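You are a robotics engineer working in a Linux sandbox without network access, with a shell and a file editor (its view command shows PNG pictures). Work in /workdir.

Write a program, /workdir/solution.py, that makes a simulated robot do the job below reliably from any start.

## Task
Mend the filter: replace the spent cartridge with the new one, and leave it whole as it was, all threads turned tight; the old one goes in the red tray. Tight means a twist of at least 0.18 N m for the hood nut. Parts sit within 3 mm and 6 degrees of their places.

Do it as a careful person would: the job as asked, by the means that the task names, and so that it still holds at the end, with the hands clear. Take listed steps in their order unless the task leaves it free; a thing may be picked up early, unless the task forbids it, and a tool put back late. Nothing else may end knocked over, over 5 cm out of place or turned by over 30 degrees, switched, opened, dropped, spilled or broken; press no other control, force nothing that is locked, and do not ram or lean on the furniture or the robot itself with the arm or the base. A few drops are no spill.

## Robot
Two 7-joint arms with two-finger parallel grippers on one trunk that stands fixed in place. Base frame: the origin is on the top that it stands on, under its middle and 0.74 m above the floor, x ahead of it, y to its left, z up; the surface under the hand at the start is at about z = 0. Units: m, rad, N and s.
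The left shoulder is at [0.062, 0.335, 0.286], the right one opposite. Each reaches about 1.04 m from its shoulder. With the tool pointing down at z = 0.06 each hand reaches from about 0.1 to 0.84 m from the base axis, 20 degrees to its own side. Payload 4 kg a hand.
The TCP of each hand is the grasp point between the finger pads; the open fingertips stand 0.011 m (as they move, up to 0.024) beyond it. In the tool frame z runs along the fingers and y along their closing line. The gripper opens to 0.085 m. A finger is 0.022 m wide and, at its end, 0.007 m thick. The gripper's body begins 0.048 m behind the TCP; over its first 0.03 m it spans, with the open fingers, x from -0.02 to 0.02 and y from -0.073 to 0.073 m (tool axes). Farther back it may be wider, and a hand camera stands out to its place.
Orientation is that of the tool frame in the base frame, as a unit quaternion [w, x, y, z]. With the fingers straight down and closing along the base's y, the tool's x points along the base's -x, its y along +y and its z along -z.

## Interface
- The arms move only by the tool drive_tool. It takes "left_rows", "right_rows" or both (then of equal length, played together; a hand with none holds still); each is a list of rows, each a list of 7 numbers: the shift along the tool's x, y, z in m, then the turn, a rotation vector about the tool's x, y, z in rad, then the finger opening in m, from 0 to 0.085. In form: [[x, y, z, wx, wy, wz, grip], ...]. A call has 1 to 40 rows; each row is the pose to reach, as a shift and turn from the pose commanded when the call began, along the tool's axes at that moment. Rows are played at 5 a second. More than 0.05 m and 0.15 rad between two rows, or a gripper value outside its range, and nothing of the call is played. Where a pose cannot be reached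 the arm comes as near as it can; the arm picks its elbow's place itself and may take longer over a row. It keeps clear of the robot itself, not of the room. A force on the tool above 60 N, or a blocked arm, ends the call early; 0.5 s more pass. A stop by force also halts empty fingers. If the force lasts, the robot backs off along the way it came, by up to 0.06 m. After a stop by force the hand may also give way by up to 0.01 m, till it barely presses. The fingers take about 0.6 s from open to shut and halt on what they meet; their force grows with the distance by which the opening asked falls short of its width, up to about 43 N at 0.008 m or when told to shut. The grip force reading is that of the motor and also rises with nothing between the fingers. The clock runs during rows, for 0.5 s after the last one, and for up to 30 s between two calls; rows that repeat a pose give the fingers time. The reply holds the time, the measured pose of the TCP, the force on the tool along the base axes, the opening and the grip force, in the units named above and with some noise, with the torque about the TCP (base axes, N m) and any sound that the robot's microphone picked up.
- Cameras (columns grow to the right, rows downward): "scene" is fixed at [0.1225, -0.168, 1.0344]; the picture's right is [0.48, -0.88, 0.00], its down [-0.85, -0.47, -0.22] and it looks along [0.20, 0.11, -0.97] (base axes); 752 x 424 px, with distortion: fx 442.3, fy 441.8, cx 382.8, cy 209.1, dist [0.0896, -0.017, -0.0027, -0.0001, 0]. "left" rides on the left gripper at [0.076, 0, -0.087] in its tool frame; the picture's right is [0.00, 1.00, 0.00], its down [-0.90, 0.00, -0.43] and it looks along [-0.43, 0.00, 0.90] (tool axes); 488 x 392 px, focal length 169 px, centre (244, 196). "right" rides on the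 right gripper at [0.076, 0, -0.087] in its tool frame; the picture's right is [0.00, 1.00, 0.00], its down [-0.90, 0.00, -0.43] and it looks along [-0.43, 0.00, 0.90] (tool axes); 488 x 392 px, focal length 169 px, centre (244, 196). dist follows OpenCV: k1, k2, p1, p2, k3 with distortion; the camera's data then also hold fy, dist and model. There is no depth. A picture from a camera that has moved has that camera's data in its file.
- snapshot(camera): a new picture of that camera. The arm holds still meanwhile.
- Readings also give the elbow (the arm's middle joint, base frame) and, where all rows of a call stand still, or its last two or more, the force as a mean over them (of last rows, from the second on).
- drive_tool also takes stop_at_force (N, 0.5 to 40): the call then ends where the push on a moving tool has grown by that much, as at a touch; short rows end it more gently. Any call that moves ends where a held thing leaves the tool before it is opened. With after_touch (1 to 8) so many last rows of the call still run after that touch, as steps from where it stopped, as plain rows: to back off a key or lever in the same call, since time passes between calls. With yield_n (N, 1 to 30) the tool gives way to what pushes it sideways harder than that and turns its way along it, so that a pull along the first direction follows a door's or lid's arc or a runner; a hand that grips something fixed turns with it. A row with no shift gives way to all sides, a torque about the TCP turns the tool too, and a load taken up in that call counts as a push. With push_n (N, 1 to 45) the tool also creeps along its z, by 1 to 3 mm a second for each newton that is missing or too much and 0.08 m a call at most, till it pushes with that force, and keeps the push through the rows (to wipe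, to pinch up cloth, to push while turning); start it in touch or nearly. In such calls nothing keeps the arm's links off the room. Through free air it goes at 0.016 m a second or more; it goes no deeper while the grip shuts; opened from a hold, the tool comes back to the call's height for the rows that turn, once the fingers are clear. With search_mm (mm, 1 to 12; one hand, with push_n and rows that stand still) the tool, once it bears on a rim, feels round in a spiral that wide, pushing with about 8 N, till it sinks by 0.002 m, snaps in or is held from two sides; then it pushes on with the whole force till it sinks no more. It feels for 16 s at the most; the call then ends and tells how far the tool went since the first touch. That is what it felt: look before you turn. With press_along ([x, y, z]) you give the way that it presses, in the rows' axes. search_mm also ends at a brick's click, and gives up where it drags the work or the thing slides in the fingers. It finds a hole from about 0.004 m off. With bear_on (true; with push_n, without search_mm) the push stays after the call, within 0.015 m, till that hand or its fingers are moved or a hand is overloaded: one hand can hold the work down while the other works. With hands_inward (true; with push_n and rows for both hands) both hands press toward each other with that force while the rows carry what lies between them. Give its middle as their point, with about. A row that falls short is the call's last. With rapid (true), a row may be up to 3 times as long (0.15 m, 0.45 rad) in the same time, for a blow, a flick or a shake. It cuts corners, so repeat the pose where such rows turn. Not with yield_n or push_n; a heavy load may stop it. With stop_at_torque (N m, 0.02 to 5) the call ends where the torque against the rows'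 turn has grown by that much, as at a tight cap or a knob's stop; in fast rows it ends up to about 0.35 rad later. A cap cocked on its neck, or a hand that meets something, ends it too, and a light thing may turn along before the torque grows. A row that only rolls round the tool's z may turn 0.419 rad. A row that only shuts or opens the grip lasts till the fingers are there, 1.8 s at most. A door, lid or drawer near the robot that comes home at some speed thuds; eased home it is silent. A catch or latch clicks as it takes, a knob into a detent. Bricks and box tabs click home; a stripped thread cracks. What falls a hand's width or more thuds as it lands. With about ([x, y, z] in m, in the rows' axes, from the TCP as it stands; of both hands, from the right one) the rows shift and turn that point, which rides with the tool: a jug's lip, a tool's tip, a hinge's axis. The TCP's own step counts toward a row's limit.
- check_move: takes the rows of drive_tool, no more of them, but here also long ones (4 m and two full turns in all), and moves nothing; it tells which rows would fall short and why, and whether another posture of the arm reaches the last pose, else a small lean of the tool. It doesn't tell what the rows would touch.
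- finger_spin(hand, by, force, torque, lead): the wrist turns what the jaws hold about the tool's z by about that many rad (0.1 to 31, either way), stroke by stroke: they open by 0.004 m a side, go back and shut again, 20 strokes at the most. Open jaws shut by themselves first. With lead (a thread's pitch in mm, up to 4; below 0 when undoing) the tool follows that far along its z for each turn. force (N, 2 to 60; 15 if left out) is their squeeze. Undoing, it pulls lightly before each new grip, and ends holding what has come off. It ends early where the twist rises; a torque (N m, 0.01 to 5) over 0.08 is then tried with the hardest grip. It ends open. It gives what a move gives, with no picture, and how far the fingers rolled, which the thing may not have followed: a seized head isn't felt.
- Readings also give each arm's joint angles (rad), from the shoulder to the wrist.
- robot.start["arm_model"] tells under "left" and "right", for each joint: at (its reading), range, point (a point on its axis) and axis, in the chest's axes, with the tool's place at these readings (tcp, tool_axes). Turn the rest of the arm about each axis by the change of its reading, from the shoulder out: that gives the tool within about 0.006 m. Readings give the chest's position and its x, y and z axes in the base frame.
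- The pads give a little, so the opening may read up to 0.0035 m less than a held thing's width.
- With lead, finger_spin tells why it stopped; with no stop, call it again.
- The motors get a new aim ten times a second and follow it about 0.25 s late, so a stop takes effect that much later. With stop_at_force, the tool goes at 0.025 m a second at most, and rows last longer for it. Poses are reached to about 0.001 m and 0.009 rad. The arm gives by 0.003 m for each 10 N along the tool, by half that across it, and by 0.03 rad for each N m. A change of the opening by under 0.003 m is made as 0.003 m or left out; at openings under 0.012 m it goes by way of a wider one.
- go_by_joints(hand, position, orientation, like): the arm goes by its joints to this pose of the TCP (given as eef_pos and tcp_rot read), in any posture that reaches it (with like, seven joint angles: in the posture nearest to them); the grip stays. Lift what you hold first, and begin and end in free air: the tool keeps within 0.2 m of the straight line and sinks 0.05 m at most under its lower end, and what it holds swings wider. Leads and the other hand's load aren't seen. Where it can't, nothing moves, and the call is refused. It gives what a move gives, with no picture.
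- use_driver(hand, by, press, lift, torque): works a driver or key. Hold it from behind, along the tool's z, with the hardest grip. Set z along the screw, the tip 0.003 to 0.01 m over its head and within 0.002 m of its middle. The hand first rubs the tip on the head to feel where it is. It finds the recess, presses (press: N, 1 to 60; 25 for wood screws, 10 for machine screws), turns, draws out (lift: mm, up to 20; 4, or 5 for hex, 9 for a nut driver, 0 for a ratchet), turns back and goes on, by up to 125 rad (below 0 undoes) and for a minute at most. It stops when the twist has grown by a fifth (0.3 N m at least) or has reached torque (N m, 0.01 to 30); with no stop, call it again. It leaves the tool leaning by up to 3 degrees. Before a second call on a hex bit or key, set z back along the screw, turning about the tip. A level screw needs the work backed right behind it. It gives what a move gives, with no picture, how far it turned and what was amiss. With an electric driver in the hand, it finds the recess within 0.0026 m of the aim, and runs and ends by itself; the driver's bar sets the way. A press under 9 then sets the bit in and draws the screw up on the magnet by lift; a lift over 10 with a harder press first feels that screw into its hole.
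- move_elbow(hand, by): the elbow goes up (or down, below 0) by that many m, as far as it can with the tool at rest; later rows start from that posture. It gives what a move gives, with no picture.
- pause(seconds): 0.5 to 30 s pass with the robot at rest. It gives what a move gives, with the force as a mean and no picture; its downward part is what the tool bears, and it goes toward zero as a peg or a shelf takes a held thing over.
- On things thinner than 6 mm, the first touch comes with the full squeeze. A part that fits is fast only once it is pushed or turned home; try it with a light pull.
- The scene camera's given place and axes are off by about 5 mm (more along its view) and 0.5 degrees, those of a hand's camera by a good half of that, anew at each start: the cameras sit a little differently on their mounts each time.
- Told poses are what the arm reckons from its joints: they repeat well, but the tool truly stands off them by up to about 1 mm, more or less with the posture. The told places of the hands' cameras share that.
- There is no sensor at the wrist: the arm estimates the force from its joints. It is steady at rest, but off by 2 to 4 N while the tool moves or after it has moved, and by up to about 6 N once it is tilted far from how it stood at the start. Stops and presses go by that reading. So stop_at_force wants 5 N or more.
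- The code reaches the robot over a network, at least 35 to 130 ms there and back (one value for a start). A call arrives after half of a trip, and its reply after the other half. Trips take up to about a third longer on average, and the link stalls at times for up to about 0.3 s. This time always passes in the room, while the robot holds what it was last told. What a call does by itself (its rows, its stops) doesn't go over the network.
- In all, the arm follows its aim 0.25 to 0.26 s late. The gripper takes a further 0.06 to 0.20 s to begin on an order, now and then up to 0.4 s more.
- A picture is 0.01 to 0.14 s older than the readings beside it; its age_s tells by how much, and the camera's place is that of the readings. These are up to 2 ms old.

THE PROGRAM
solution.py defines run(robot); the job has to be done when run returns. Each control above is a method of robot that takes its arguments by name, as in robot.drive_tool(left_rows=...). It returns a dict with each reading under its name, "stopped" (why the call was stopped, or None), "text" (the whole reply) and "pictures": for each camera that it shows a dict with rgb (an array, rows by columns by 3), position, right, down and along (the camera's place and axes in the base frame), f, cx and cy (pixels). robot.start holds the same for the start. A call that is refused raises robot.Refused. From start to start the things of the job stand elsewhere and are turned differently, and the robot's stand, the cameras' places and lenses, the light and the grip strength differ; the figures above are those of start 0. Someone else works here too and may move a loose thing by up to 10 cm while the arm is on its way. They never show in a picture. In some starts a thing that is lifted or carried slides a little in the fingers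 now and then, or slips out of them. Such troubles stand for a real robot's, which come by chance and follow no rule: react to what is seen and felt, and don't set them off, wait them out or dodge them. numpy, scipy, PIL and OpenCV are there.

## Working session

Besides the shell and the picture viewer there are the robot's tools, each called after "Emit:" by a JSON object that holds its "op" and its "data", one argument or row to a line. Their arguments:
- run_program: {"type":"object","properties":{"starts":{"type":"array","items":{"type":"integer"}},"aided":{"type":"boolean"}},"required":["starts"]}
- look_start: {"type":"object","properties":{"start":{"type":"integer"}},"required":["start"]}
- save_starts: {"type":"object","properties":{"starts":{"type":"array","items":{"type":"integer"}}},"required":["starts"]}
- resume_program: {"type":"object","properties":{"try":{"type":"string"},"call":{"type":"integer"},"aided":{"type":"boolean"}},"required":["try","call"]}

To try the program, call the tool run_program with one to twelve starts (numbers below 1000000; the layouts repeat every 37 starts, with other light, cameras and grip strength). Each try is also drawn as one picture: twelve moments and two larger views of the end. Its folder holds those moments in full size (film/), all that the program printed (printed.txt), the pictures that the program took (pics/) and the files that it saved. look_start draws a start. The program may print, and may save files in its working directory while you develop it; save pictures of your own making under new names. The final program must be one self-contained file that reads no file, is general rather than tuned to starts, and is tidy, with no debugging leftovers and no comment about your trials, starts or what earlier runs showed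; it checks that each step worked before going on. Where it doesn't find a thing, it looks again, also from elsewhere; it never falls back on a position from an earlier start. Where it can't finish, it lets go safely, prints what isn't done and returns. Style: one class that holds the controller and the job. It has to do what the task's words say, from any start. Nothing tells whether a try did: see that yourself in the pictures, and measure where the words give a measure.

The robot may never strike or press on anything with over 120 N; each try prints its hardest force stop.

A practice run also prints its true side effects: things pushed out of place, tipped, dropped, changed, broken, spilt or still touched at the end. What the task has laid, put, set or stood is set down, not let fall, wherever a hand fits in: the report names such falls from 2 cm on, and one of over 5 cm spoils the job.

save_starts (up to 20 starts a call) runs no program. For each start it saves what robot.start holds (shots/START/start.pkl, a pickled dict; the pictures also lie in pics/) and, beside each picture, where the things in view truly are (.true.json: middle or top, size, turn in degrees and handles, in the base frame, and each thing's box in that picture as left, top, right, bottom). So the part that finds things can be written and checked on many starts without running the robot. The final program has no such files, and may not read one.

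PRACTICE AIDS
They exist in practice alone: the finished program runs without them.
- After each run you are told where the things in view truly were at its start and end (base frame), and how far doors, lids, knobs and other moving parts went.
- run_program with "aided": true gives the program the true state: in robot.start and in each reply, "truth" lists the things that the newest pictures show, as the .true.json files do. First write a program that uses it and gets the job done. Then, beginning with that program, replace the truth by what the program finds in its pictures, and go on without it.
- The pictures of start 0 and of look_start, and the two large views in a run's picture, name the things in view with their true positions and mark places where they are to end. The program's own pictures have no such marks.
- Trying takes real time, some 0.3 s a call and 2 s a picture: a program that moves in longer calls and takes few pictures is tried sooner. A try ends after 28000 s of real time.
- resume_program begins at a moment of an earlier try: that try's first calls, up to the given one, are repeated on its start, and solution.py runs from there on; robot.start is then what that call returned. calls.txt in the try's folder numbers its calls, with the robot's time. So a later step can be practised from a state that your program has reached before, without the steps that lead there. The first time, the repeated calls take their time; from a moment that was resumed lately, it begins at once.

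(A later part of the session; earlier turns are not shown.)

View /workdir/dev/m0.png

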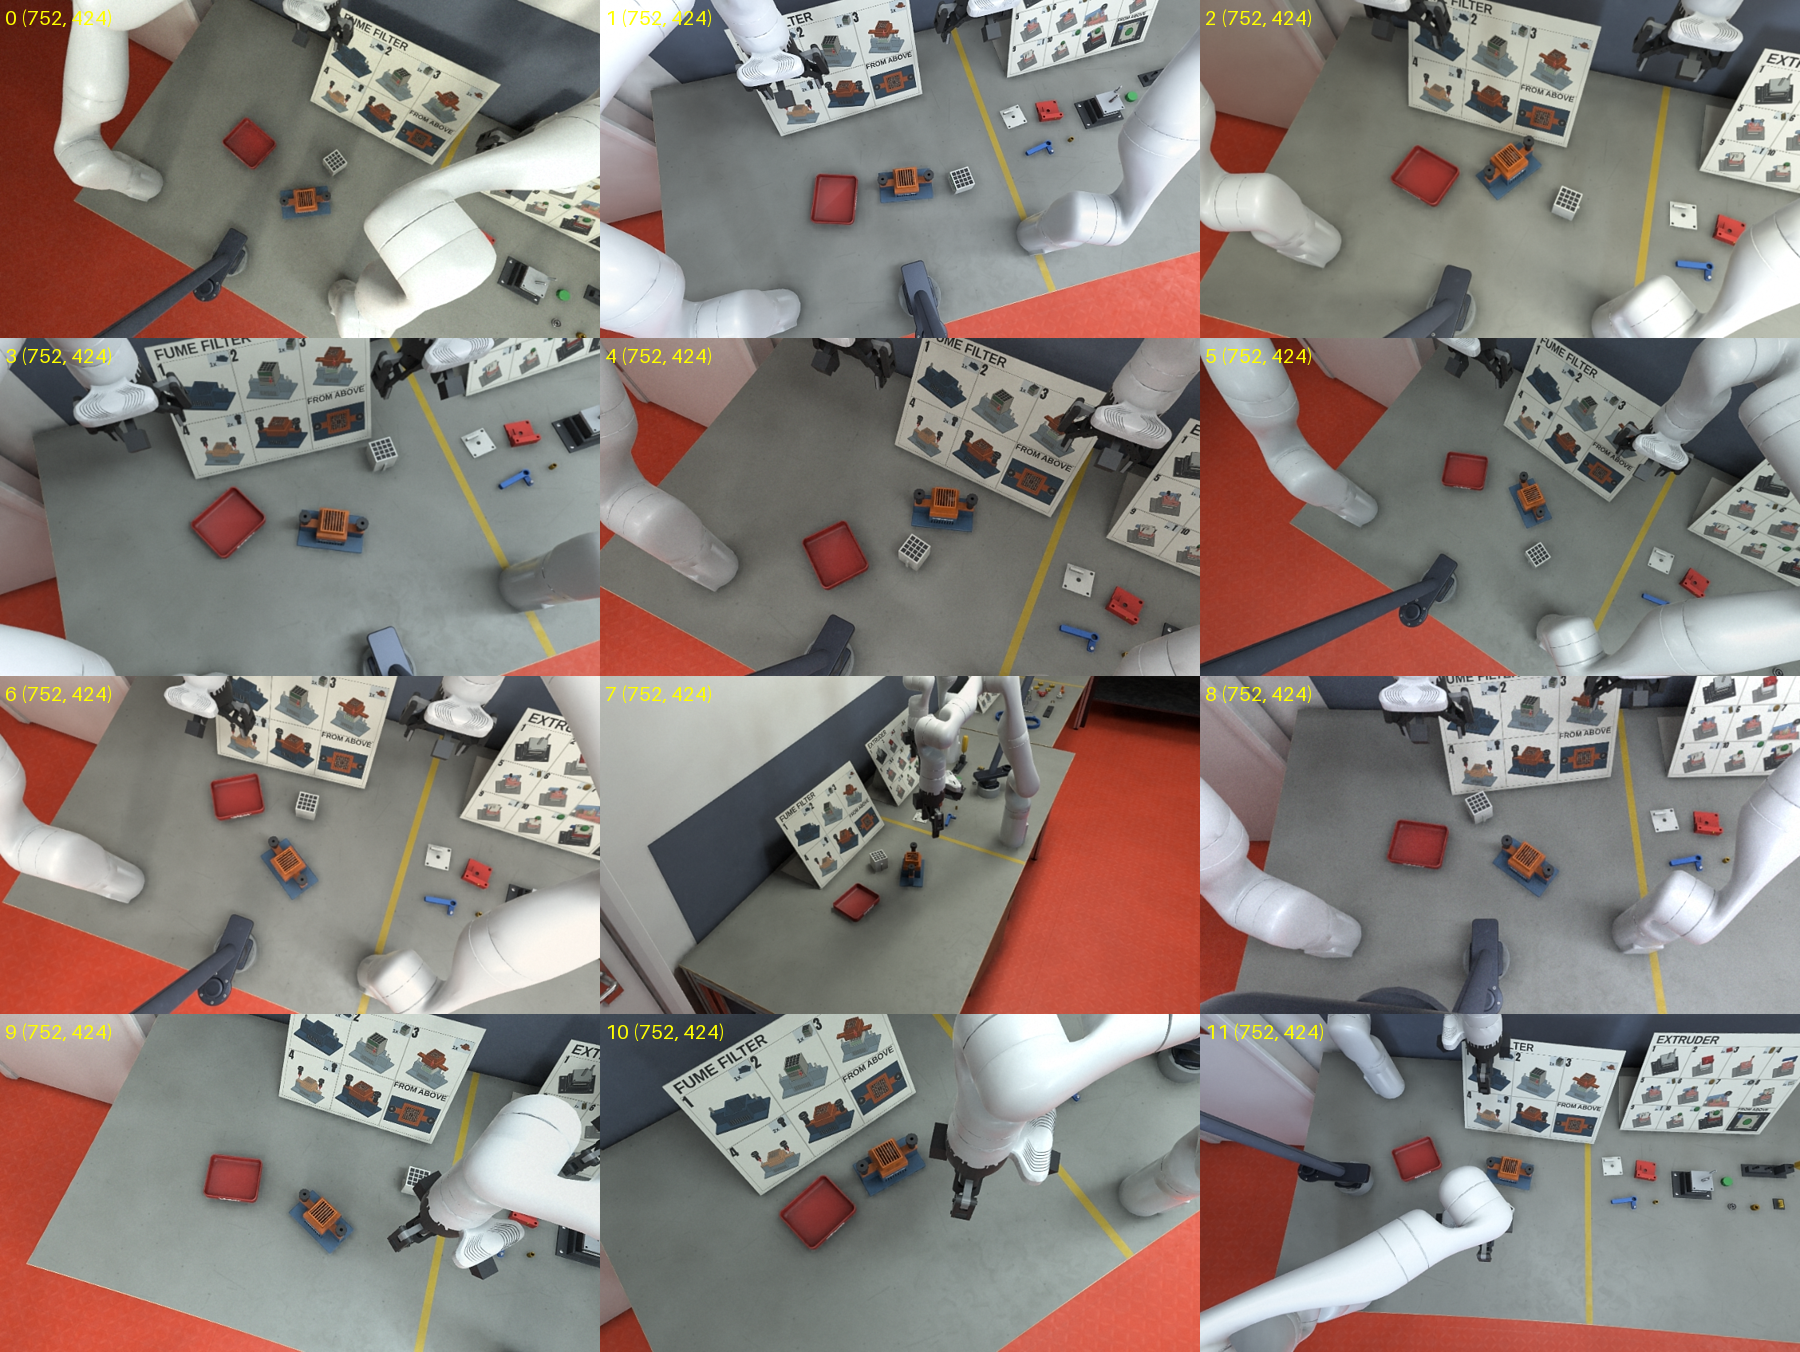

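View /workdir/dev/m1.png

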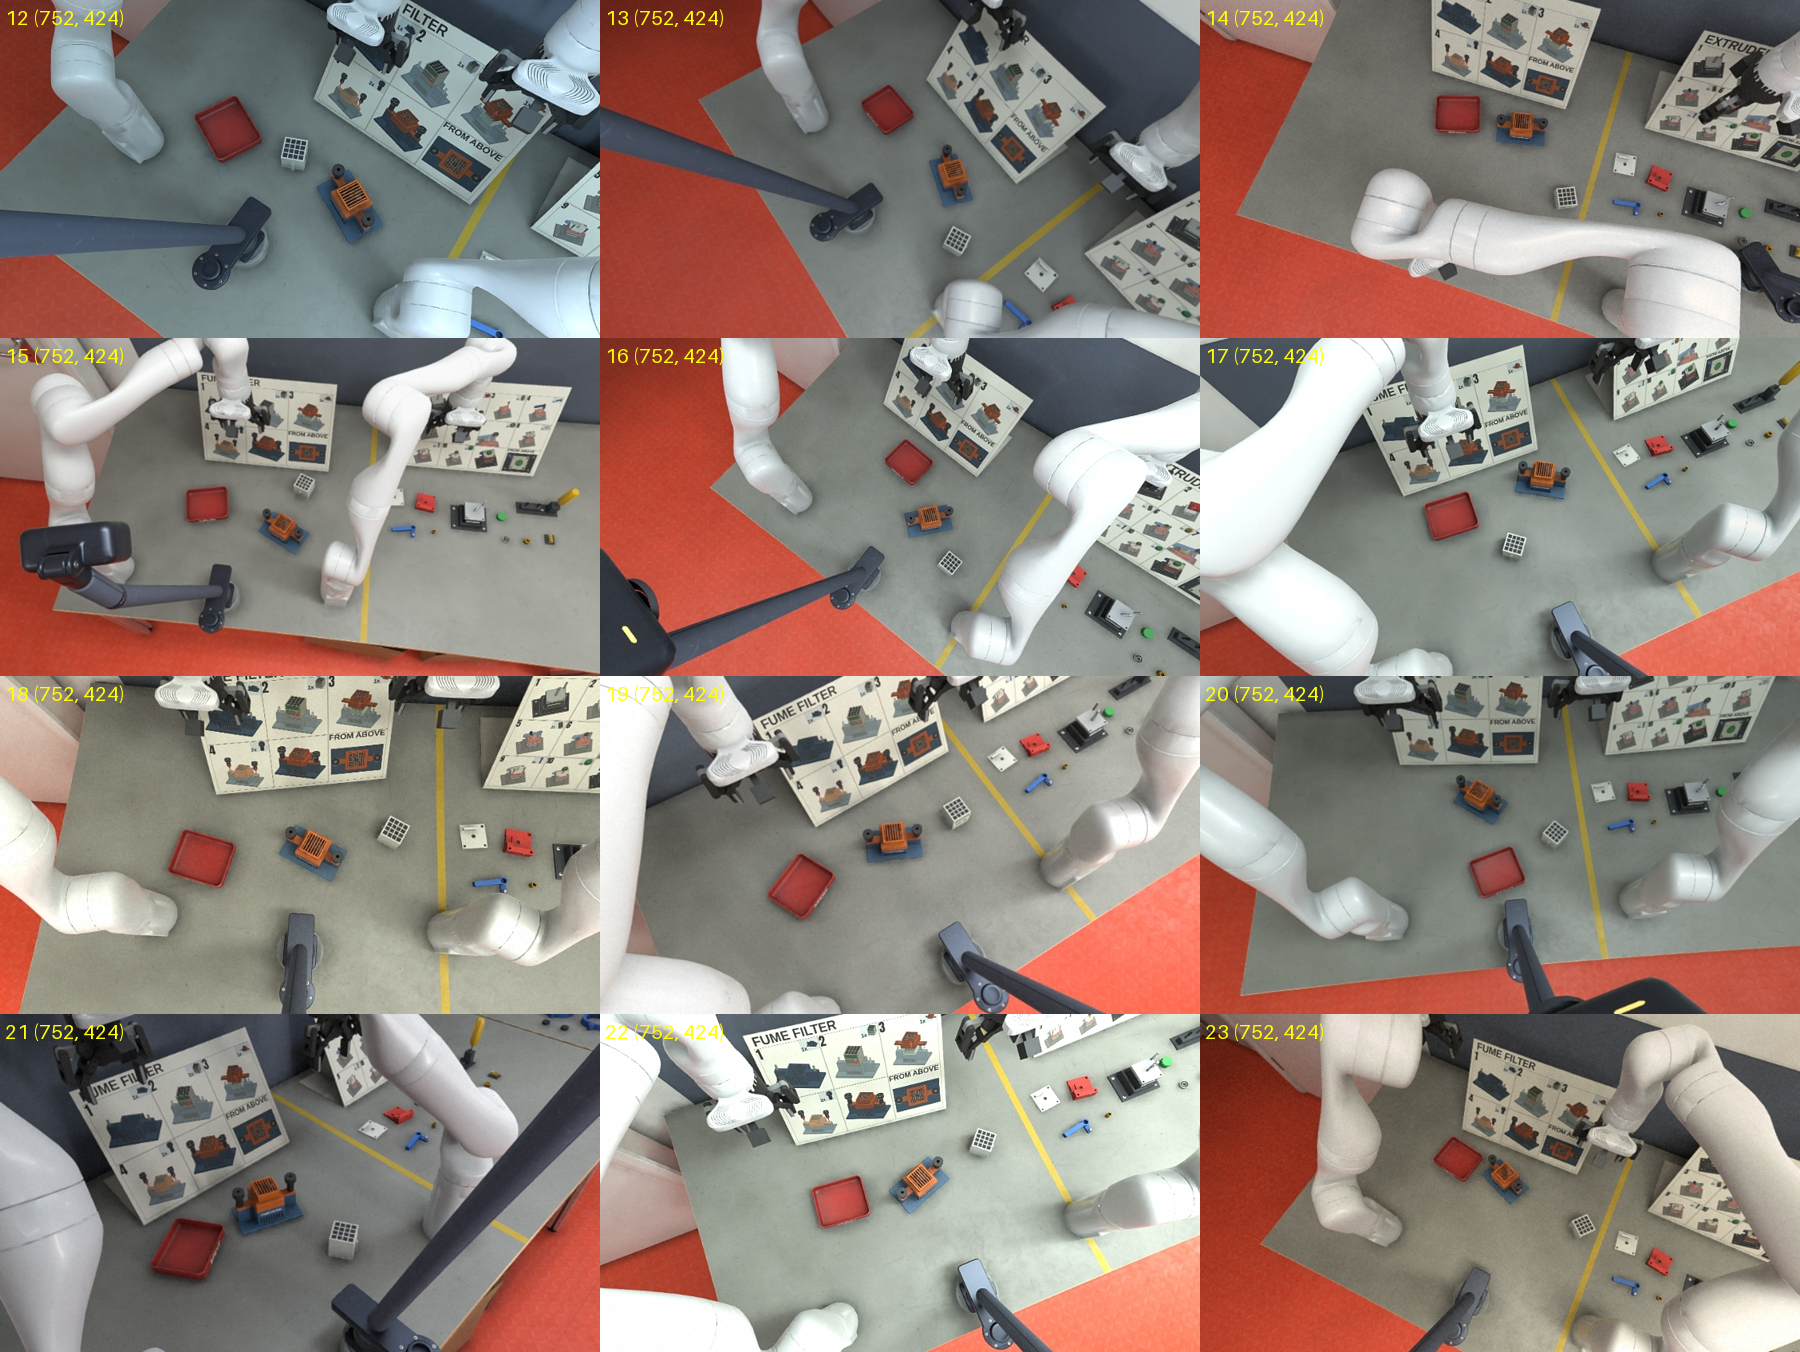

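View /workdir/dev/m2.png

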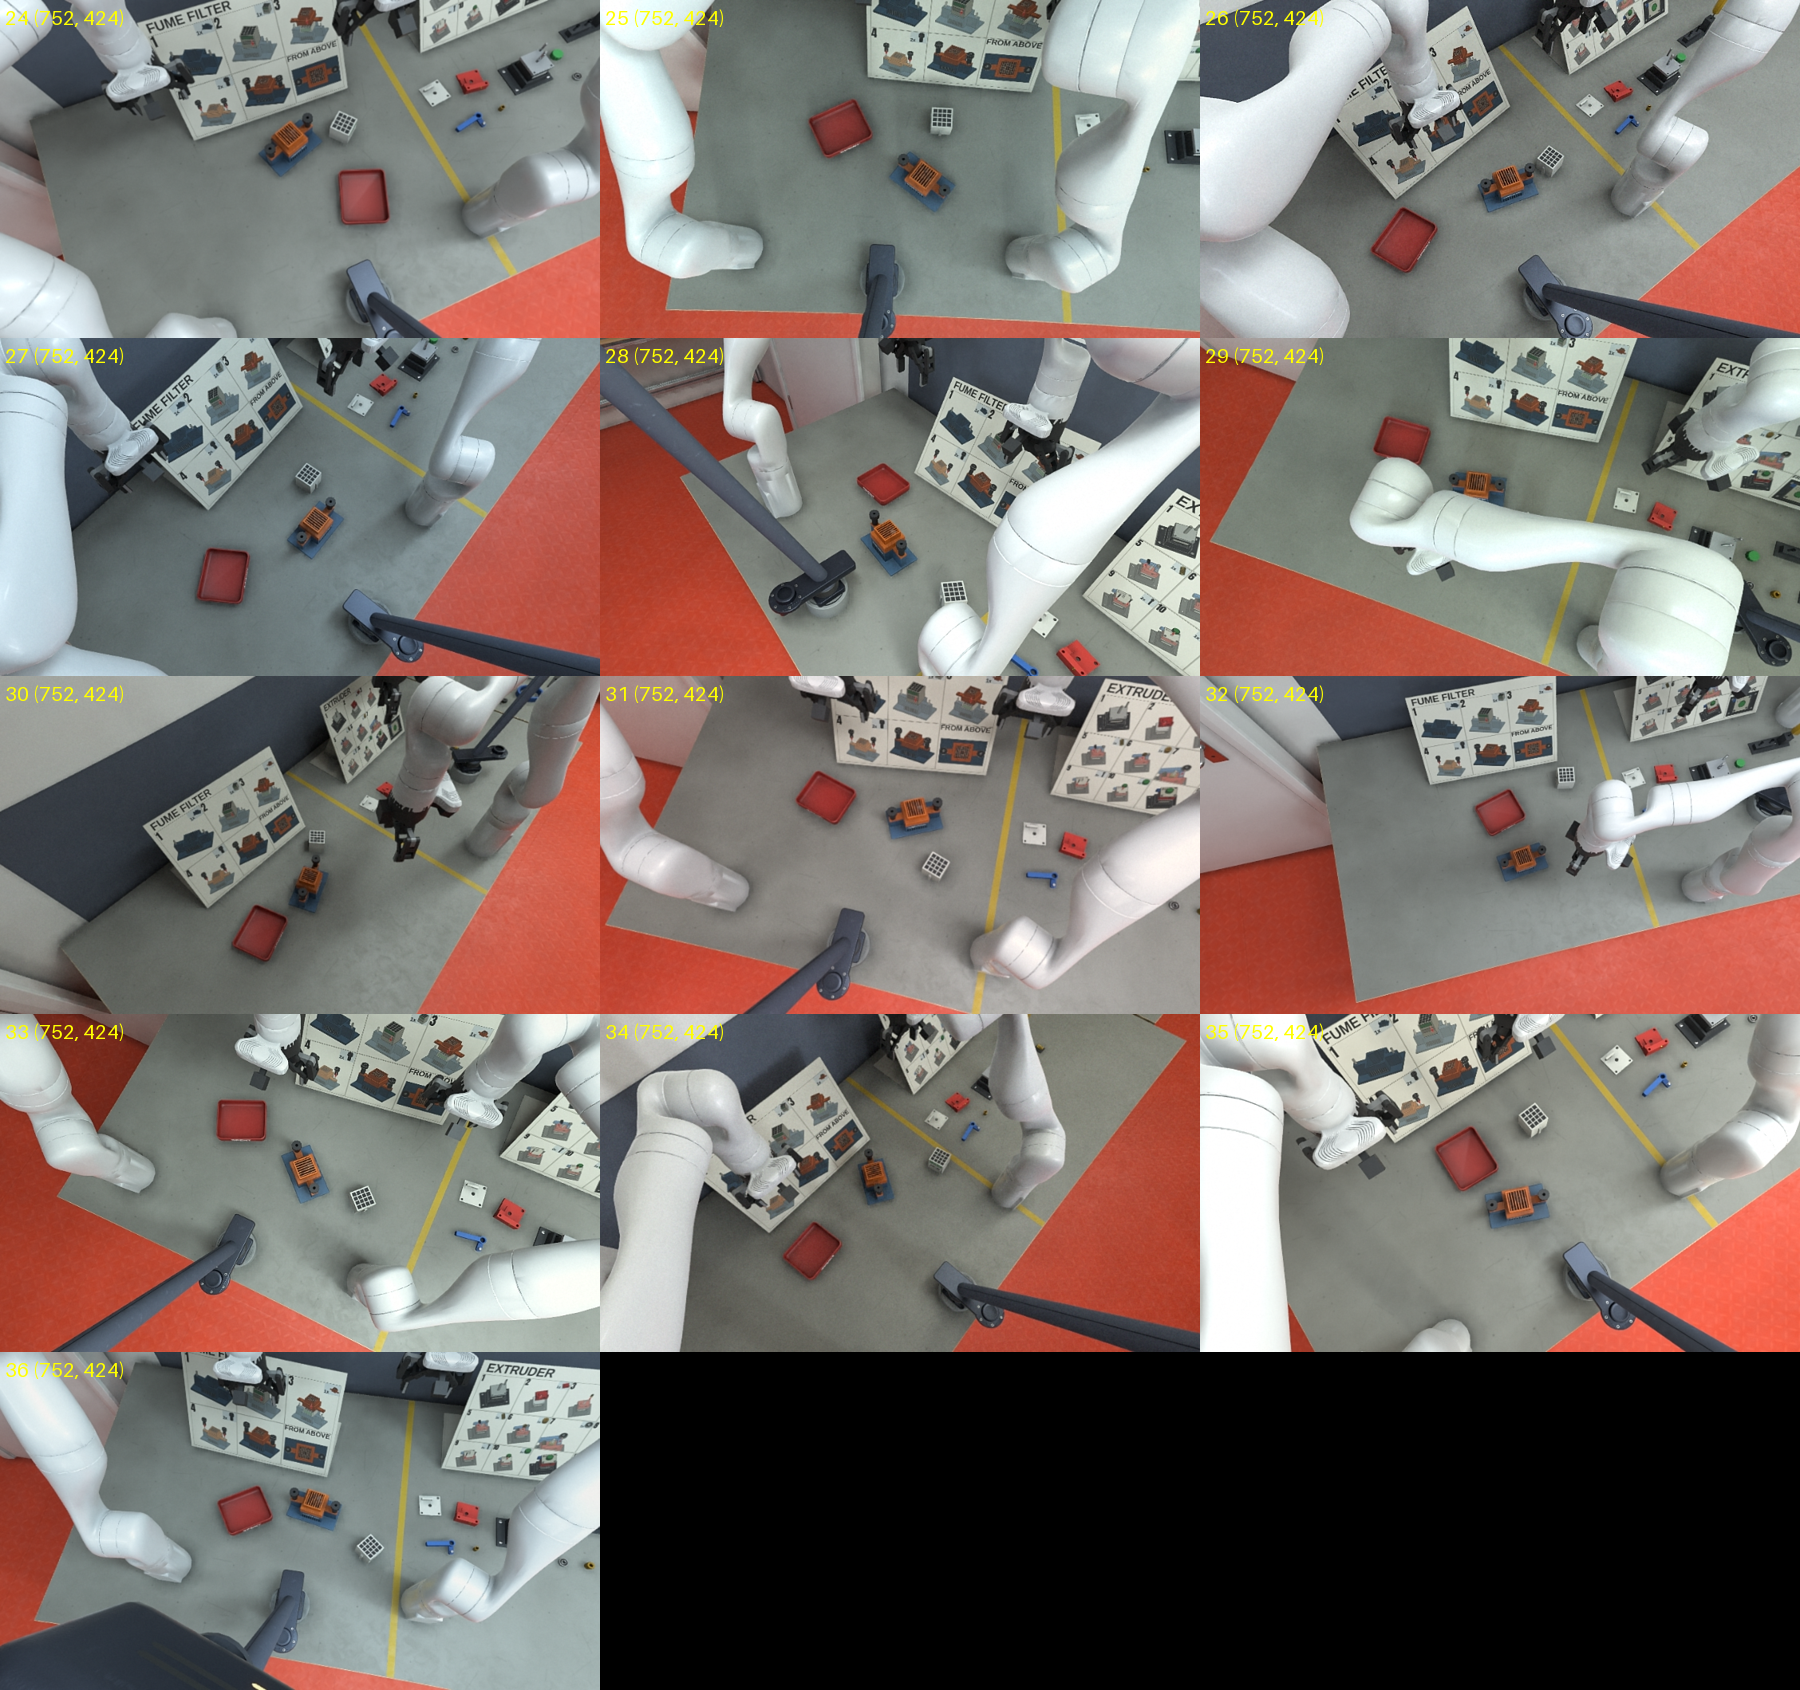

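```bash
cd /workdir; cat > dev/base.py <<'E'
import numpy as np, cv2, pickle, time
from scipy.spatial.transform import Rotation as Rot

def down(yaw, tilt=0.0):
    c, s = np.cos(yaw), np.sin(yaw)
    R = np.array([[c, s, 0], [s, -c, 0], [0, 0, -1.0]])
    return R @ Rot.from_rotvec([0, tilt, 0]).as_matrix()

class Base:
    def __init__(self, robot):
        self.robot = robot
        self.last = robot.start
        self.grip = {h: min(0.085,robot.start[h+'_width']) for h in ('left','right')}
        self.log = []
    def pose(self, h):
        w, x, y, z = self.last[h + '_tcp_rot']
        return np.array(self.last[h + '_eef_pos']), Rot.from_quat([x, y, z, w]).as_matrix()
    def yaw(self,h):
        R=self.pose(h)[1]; return np.arctan2(R[0,1],-R[1,1])
    def call(self, name, show=True, **kw):
        r = getattr(self.robot, name)(**kw)
        self.last = {**self.last, **r}
        if show: print('>>', name, {k:v for k,v in kw.items() if 'rows' not in k}, '\n  ', self.short(r))
        return r
    def short(self,r):
        return ' | '.join(l for l in r['text'].split('\n') if not any(k in l for k in ('chest','elbow')) and not l.startswith(self.other))
    other='right'
    def move(self, h, p=None, R=None, grip=None, step=0.04, turn=0.14, hold=0, dyaw=None, show=True, **kw):
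        p0, R0 = self.pose(h)
        p = p0 if p is None else np.array(p, float)
        R = R0 if R is None else R
        if grip is not None: self.grip[h] = grip
        d = R0.T @ (p - p0)
        w = Rot.from_matrix(R0.T @ R).as_rotvec()
        n = max(1, int(np.ceil(max(np.linalg.norm(d) / step, np.linalg.norm(w) / turn))))
        rows = [[*(d * k / n), *(w * k / n), self.grip[h]] for k in range(1, n + 1)]
        rows += [rows[-1]] * hold
        rows=[[float(v) for v in r] for r in rows]
        assert len(rows)<=40
        return self.call('drive_tool', show=show, **{h + '_rows': rows}, **kw)
    def snap(self, cam, tag=''):
        r = self.robot.snapshot(camera=cam)
        self.last = {**self.last, **r}
        self.log.append(dict(tag=tag, cam=cam, pic=r['pictures'][cam], truth=r.get('truth'), read={k:v for k,v in r.items() if k not in('pictures','truth','text')}))
        return r['pictures'][cam]
    def save(self):
        pickle.dump(self.log, open('log.pkl','wb'))
    def truth(self, name):
        T=self.last['truth']
        if isinstance(T,dict): T=T['things']
        return [t for t in T if t['name']==name]
E
cat > dev/e1.py <<'E'
def run(robot):
    b=Base(robot)
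    print(type(robot.start['truth']), robot.start['truth'])
    print([m for m in dir(robot) if not m.startswith('_')])
    h='left'
    c=np.array(b.truth('new cartridge')[0]['centre']); f=b.truth('filter tub')[0]
    fc=np.array(f['centre']); fy=np.radians(f['yaw'])
    r=b.move('right',[0.4,-0.5,0.36])
    print(r.keys(), r['text'])
    b.move(h,[0.42,0.0,0.3],down(np.pi,0.0))
    b.move(h,[0.44,-0.02,0.2],down(np.pi,0.0)); b.snap(h,'leaflet')
    for y in [180,135,90,45,0,-45,-90]:
        y=np.radians(y)
        try:
            r=robot.check_move(left_rows=[[0,0,0,0,0,float(np.pi-y),0.085]]); print(r['text'])
        except Exception as e: print(e)
    b.save()
E
cat dev/base.py dev/e1.py > solution.py
```

```text
(no output)
```

Emit:
{"op": "run_program", "data": {
  "starts": [0],
  "aided": true
}}

```text
start 0: the program ran to its end; ended at 4 s after 11 calls; force stops 0; side effects: none; picture: runs/003_start0/film.png
truly, at the start (base frame, m): filter tub middle [0.236, -0.107, 0.033], turned -54.0 degrees; new cartridge middle [0.376, -0.126, 0.028], turned 65.0 degrees; fan hood middle [0.236, -0.107, 0.066], turned -54.0 degrees; hood nut middle [0.202, -0.06, 0.072], turned -54.0 degrees; hood nut middle [0.27, -0.154, 0.072], turned -54.0 degrees; red tray top [0.31, 0.127, 0.004], turned -102.0 degrees; fume filter leaflet middle [0.619, -0.176, 0.133], turned -91.0 degrees; extruder cover middle [0.39, -0.495, 0.007], turned -84.0 degrees; extruder body middle [0.38, -0.595, 0.011], turned -98.0 degrees; tension lever middle [0.27, -0.529, 0.007], turned -80.0 degrees; scrap tray middle [0.31, 0.127, 0.013], turned -102.0 degrees; extruder leaflet middle [0.609, -0.73, 0.133], turned -90.0 degrees; pivot bush middle [0.28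, -0.62, 0.008], turned -90.0 degrees
truly, at the end (base frame, m): filter tub middle [0.236, -0.107, 0.033], turned -54.0 degrees; new cartridge middle [0.376, -0.126, 0.028], turned 65.0 degrees; fan hood middle [0.236, -0.107, 0.066], turned -54.0 degrees; hood nut middle [0.202, -0.06, 0.072], turned -54.0 degrees; hood nut middle [0.27, -0.154, 0.072], turned -54.0 degrees; red tray top [0.31, 0.127, 0.004], turned -102.0 degrees; fume filter leaflet middle [0.619, -0.176, 0.133], turned -91.0 degrees; scrap tray middle [0.31, 0.127, 0.013], turned -102.0 degrees; extruder cover middle [0.39, -0.495, 0.007], turned -84.0 degrees; extruder body middle [0.38, -0.595, 0.011], turned -98.0 degrees; tension lever middle [0.27, -0.529, 0.007], turned -80.0 degrees; extruder leaflet middle [0.609, -0.73, 0.133], turned -90.0 degrees
ht_tcp_rot', 'right_ft_force', 'right_wrist_torque', 'right_width', 'right_grasp_force', 'right_joint angles', 'right_elbow', "right joints allow a turn about the tool's z of", 'chest position', 'chest axes', 'truth', 'pictures']) time: 1.3
left_eef_pos: [0.5424, 0.028, 0.3307]
left_tcp_rot: [0.001, 0.0, 1.0, 0.0]
left_ft_force: [0.0, 0.0, 0.1]
left_wrist_torque: [0.0, 0.01, 0.0]
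left_width: 0.0853
left_grasp_force: 0.0
left_joint angles: [0.403, 0.681, -0.384, 0.846, 0.241, 1.648, 2.454]
left_elbow: [0.3042, 0.2319, 0.614]
right_eef_pos: [0.3993, -0.5001, 0.3603]
right_tcp_rot: [0.0, -0.001, 1.0, 0.001]
right_ft_force: [-0.2, -0.8, -0.9]
right_wrist_torque: [-0.02, -0.05, -0.01]
right_width: 0.0853
right_grasp_force: 0.0
right_joint angles: [0.384, 0.234, 1.096, 1.538, -0.209, 1.499, -2.424]
right_elbow: [0.1589, -0.3001, 0.6939]
right joints allow a turn about the tool's z of: [1.396, -5.585]
chest position: [0.0, 0.0, 0.2859]
chest axes: [[1.0, -0.0001, 0.0], [0.0001, 1.0, 0.0], [0.0, 0.0, 1.0]]
>> drive_tool {} 
   time: 2.8 | left_eef_pos: [0.4196, -0.0001, 0.2998] | left_tcp_rot: [0.001, 0.0, 1.0, 0.0] | left_ft_force: [-0.8, -0.9, 0.2] | left_wrist_torque: [0.13, -0.01, -0.17] | left_width: 0.0853 | left_grasp_force: 0.1 | left_joint angles: [0.476, 0.478, -0.438, 1.304, 0.202, 1.401, 2.236] | left joints allow a turn about the tool's z of: [1.396, -6.283]
>> drive_tool {} 
   time: 4.0 | left_eef_pos: [0.4399, -0.0197, 0.2001] | left_tcp_rot: [0.0, 0.0, 1.0, 0.001] | left_ft_force: [0.0, 0.9, 1.9] | left_wrist_torque: [-0.16, 0.07, -0.04] | left_width: 0.0853 | left_grasp_force: 0.1 | left_joint angles: [0.497, 0.62, -0.419, 1.401, 0.26, 1.176, 2.194] | left joints allow a turn about the tool's z of: [1.396, -6.283]
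every row is in reach
every row is in reach
every row is in reach
left hand would fall short: row 1 (row 1: joint 6, 7 at its end (1 is at the shoulder); short by 0.002 m and 0.768 rad; another posture of the arm reaches the last pose)
left hand would fall short: row 1 (row 1: joint 6, 7 at its end (1 is at the shoulder); short by 0.002 m and 1.553 rad; another posture of the arm reaches the last pose)
left hand would fall short: row 1 (row 1: joint 6, 7 at its end (1 is at the shoulder); short by 0.002 m and 2.339 rad; another posture of the arm reaches the last pose)
left hand would fall short: row 1 (row 1: joint 6, 7 at its end (1 is at the shoulder); short by 0.002 m and 3.124 rad; another posture of the arm reaches the last pose)
```

```bash
cd /workdir; ls -R runs/003_start0 | head -60; cat runs/003_start0/calls.txt; head -c 1500 runs/003_start0/printed.txt; grep -n "^\['" runs/003_start0/printed.txt
```

```text
runs/003_start0:
calls.txt
film
film.png
log.pkl
pics
printed.txt
solution.py

runs/003_start0/film:
00_0s.png
01_0s.png
02_0s.png
03_0s.png
04_0s.png
05_0s.png
06_4s.png
07_4s.png
08_4s.png
09_4s.png
10_4s.png
11_4s.png

runs/003_start0/pics:
000_left.json
000_left.png
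000_right.json
000_right.png
000_scene.json
000_scene.png
004_left.json
004_left.png
1 1.3 s drive_tool
2 2.8 s drive_tool
3 4.0 s drive_tool
4 4.0 s snapshot
5 4.1 s check_move
6 4.2 s check_move
7 4.2 s check_move
8 4.3 s check_move
9 4.3 s check_move
10 4.4 s check_move
11 4.5 s check_move
<class 'list'> [{'name': 'filter tub', 'centre': [0.236, -0.107, 0.033], 'size': [0.142, 0.084, 0.066], 'yaw': -54.0, 'tilt': 0, 'foot_top_z': [0.0, 0.066]}, {'name': 'new cartridge', 'centre': [0.376, -0.126, 0.028], 'size': [0.05, 0.054, 0.056], 'yaw': 65.0, 'tilt': 0, 'foot_top_z': [0.0, 0.056]}, {'name': 'fan hood', 'centre': [0.236, -0.107, 0.066], 'size': [0.134, 0.062, 0.04], 'yaw': -54.0, 'tilt': 0, 'foot_top_z': [0.046, 0.086]}, {'name': 'hood nut', 'centre': [0.202, -0.06, 0.072], 'size': [0.026, 0.026, 0.041], 'yaw': -54.0, 'tilt': 0, 'foot_top_z': [0.052, 0.093]}, {'name': 'hood nut', 'centre': [0.27, -0.154, 0.072], 'size': [0.026, 0.026, 0.041], 'yaw': -54.0, 'tilt': 0, 'foot_top_z': [0.052, 0.093]}, {'name': 'red tray', 'top': [0.31, 0.127, 0.004], 'size': [0.12, 0.1], 'yaw': -102.0}, {'name': 'fume filter leaflet', 'centre': [0.619, -0.176, 0.133], 'size': [0.42, 0.193, 0.265], 'yaw': -91.0, 'tilt': 0, 'foot_top_z': [0.0, 0.265]}, {'name': 'extruder cover', 'centre': [0.39, -0.495, 0.007], 'size': [0.059, 0.059, 0.014], 'yaw': -84.0, 'tilt': 0, 'foot_top_z': [0.0, 0.014]}, {'name': 'extruder body', 'centre': [0.38, -0.595, 0.011], 'size': [0.059, 0.059, 0.022], 'yaw': -98.0, 'tilt': 0, 'foot_top_z': [0.0, 0.022]}, {'name': 'tension lever', 'centre': [0.27, -0.529, 0.007], 'size': [0.075, 0.038, 0.014], 'yaw': -80.0, 'tilt': 0, 'foot_top_z': [0.0, 0.014]}, {'name': 'scrap tray', 'centre': [0.31, 0.127, 0.013], 'size': [0.13, 0.11, 0.025], 'yaw': -102.0, 'tilt':2:['Refused',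 'start']
```

```bash
cd /workdir; python3 -c "
from PIL import Image
im=Image.open('runs/003_start0/pics/004_left.png').rotate(180); im=im.resize((488*3,392*3),Image.LANCZOS); im.save('dev/a.png')"
```

```text
(no output)
```

View /workdir/dev/a.png

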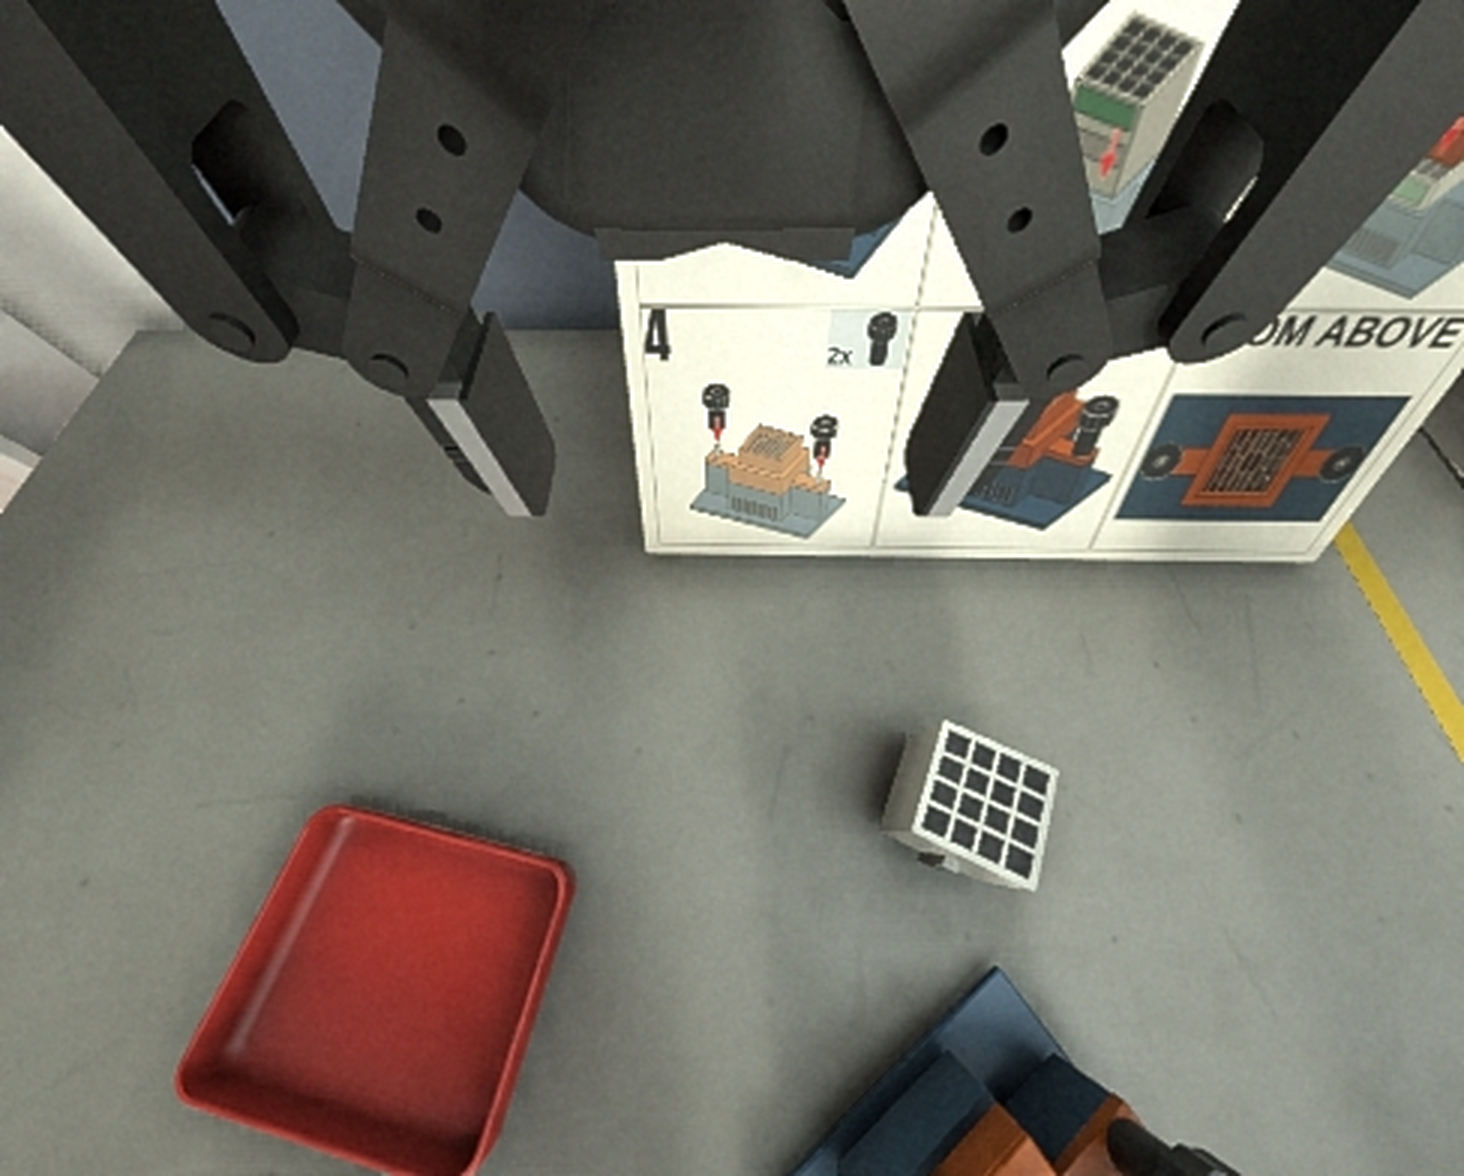

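```bash
cd /workdir; cat > dev/e1.py <<'E'
def run(robot):
    b=Base(robot)
    h='left'
    c=np.array(b.truth('new cartridge')[0]['centre']); f=b.truth('filter tub')[0]
    fc=np.array(f['centre']); fy=np.radians(f['yaw'])
    r=b.move('right',[0.4,-0.55,0.36])
    b.move(h,[0.42,0.0,0.3],down(np.pi,0.0))
    b.move(h,[0.45,-0.15,0.25],down(np.pi,-0.45)); b.snap(h,'leaflet')
    b.move(h,[0.40,-0.13,0.2],down(np.pi,0))
    for y in [155,200,245,290,335,380,425]:
        R=down(np.radians(y))
        b.move(h,np.array([c[0],c[1],0.13])+R[:,0]*0.0,R)
        b.move(h,np.array([c[0],c[1],0.085])+R[:,0]*0.02,R); b.snap(h,f'cart{y}')
        b.move(h,np.array([c[0],c[1],0.14]),R)
    for y in [396,351,306,261,216,171,126]:
        R=down(np.radians(y))
        b.move(h,np.array([fc[0],fc[1],0.14]),R)
        b.move(h,np.array([fc[0],fc[1],0.115])+R[:,0]*0.02,R); b.snap(h,f'filt{y}')
        b.move(h,np.array([fc[0],fc[1],0.14]),R)
    b.save()
E
cat dev/base.py dev/e1.py > solution.py
cat > dev/mont.py <<'E'
import sys,pickle,numpy as np
from PIL import Image,ImageDraw
def mont(ims,tags,cols,out):
    W,H=ims[0].size
    M=Image.new('RGB',(W*cols,H*((len(ims)+cols-1)//cols)))
    for i,(im,t) in enumerate(zip(ims,tags)):
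        im=im.copy(); ImageDraw.Draw(im).text((4,4),str(t),fill='yellow',font_size=16); M.paste(im,(i%cols*W,i//cols*H))
    M.save(out)
if __name__=='__main__':
    L=pickle.load(open(sys.argv[1]+'/log.pkl','rb')); pre=sys.argv[2].split(',')
    box=tuple(map(int,sys.argv[3].split(','))); sc=float(sys.argv[4]); cols=int(sys.argv[5])
    S=[l for l in L if any(l['tag'].startswith(p) for p in pre)]
    ims=[Image.fromarray(l['pic']['rgb']).crop(box) for l in S]
    ims=[im.resize((int(im.width*sc),int(im.height*sc)),Image.LANCZOS).rotate(180) for im in ims]
    mont(ims,[l['tag'] for l in S],cols,sys.argv[6] if len(sys.argv)>6 else 'dev/a.png')
E
```

```text
(no output)
```

Emit:
{"op": "run_program", "data": {
  "starts": [0],
  "aided": true
}}

```text
start 0: the program ran to its end; ended at 60 s after 61 calls; force stops 0; side effects: none; picture: runs/004_start0/film.png
truly, at the start (base frame, m): filter tub middle [0.236, -0.107, 0.033], turned -54.0 degrees; new cartridge middle [0.376, -0.126, 0.028], turned 65.0 degrees; fan hood middle [0.236, -0.107, 0.066], turned -54.0 degrees; hood nut middle [0.202, -0.06, 0.072], turned -54.0 degrees; hood nut middle [0.27, -0.154, 0.072], turned -54.0 degrees; red tray top [0.31, 0.127, 0.004], turned -102.0 degrees; fume filter leaflet middle [0.619, -0.176, 0.133], turned -91.0 degrees; extruder cover middle [0.39, -0.495, 0.007], turned -84.0 degrees; extruder body middle [0.38, -0.595, 0.011], turned -98.0 degrees; tension lever middle [0.27, -0.529, 0.007], turned -80.0 degrees; scrap tray middle [0.31, 0.127, 0.013], turned -102.0 degrees; extruder leaflet middle [0.609, -0.73, 0.133], turned -90.0 degrees; pivot bush middle [0.28, -0.62, 0.008], turned -90.0 degrees
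truly, at the end (base frame, m): filter tub middle [0.236, -0.107, 0.033], turned -54.0 degrees; new cartridge middle [0.376, -0.126, 0.028], turned 65.0 degrees; fan hood middle [0.236, -0.107, 0.066], turned -54.0 degrees; hood nut middle [0.202, -0.06, 0.072], turned -54.0 degrees; hood nut middle [0.27, -0.154, 0.072], turned -54.0 degrees; red tray top [0.31, 0.127, 0.004], turned -102.0 degrees; scrap tray middle [0.31, 0.127, 0.013], turned -102.0 degrees; extruder body middle [0.38, -0.595, 0.011], turned -98.0 degrees; extruder cover middle [0.39, -0.495, 0.007], turned -84.0 degrees; tension lever middle [0.27, -0.529, 0.007], turned -80.0 degrees; fume filter leaflet middle [0.619, -0.176, 0.133], turned -91.0 degrees; extruder leaflet middle [0.609, -0.73, 0.133], turned -90.0 degrees
force: [-1.1, -0.3, 0.5] | left_wrist_torque: [0.06, -0.26, -0.06] | left_width: 0.0853 | left_grasp_force: 0.0 | left_joint angles: [1.005, 0.579, -0.272, 1.665, 0.185, 0.92, 1.171] | left joints allow a turn about the tool's z of: [2.618, -5.061]
>> drive_tool {} 
   time: 54.9 | left_eef_pos: [0.2363, -0.1076, 0.1402] | left_tcp_rot: [0.001, 0.083, 0.997, -0.003] | left_ft_force: [-1.0, 0.3, 0.9] | left_wrist_torque: [-0.03, -0.1, -0.21] | left_width: 0.0853 | left_grasp_force: 0.1 | left_joint angles: [0.866, 0.618, -0.496, 1.662, 0.346, 0.946, 1.82] | left joints allow a turn about the tool's z of: [1.92, -5.76]
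>> drive_tool {} 
   time: 55.7 | left_eef_pos: [0.2161, -0.1031, 0.1147] | left_tcp_rot: [-0.002, 0.078, 0.997, 0.002] | left_ft_force: [0.2, -0.3, 0.9] | left_wrist_torque: [0.03, -0.01, -0.2] | left_width: 0.0853 | left_grasp_force: 0.0 | left_joint angles: [0.925, 0.635, -0.456, 1.723, 0.346, 0.869, 1.768] | left joints allow a turn about the tool's z of: [1.92, -5.76]
>> drive_tool {} 
   time: 56.5 | left_eef_pos: [0.2358, -0.1072, 0.1405] | left_tcp_rot: [0.0, 0.076, 0.997, 0.0] | left_ft_force: [-1.8, -0.4, 0.6] | left_wrist_torque: [0.14, -0.24, -0.18] | left_width: 0.0853 | left_grasp_force: 0.2 | left_joint angles: [0.88, 0.613, -0.475, 1.66, 0.328, 0.949, 1.82] | left joints allow a turn about the tool's z of: [1.92, -5.76]
>> drive_tool {} 
   time: 58.3 | left_eef_pos: [0.236, -0.1074, 0.1399] | left_tcp_rot: [0.0, 0.453, 0.891, -0.002] | left_ft_force: [-0.8, -0.9, 0.6] | left_wrist_torque: [0.18, -0.13, -0.16] | left_width: 0.0853 | left_grasp_force: 0.2 | left_joint angles: [0.75, 0.672, -0.695, 1.658, 0.494, 0.991, 2.468] | left joints allow a turn about the tool's z of: [1.047, -6.283]
>> drive_tool {} 
   time: 59.1 | left_eef_pos: [0.2238, -0.0906, 0.1141] | left_tcp_rot: [-0.001, 0.456, 0.89, 0.004] | left_ft_force: [-0.5, 0.5, 1.8] | left_wrist_torque: [-0.04, -0.05, -0.05] | left_width: 0.0853 | left_grasp_force: 0.1 | left_joint angles: [0.766, 0.679, -0.675, 1.747, 0.527, 0.911, 2.419] | left joints allow a turn about the tool's z of: [1.222, -6.283]
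>> drive_tool {} 
   time: 59.9 | left_eef_pos: [0.2361, -0.1072, 0.1411] | left_tcp_rot: [0.0, 0.452, 0.892, -0.002] | left_ft_force: [1.1, -0.1, 0.2] | left_wrist_torque: [0.05, 0.19, -0.1] | left_width: 0.0853 | left_grasp_force: 0.0 | left_joint angles: [0.757, 0.665, -0.681, 1.656, 0.48, 0.991, 2.478] | left joints allow a turn about the tool's z of: [1.047, -6.283]
```

```bash
cd /workdir; python3 dev/mont.py runs/004_start0 cart 164,110,324,270 2.6 4 dev/a.png; python3 dev/mont.py runs/004_start0 filt 104,70,384,310 2 3 dev/b.png;  python3 dev/mont.py runs/004_start0 leaf 0,0,488,392 2.5 1 dev/c.png
```

```text
(no output)
```

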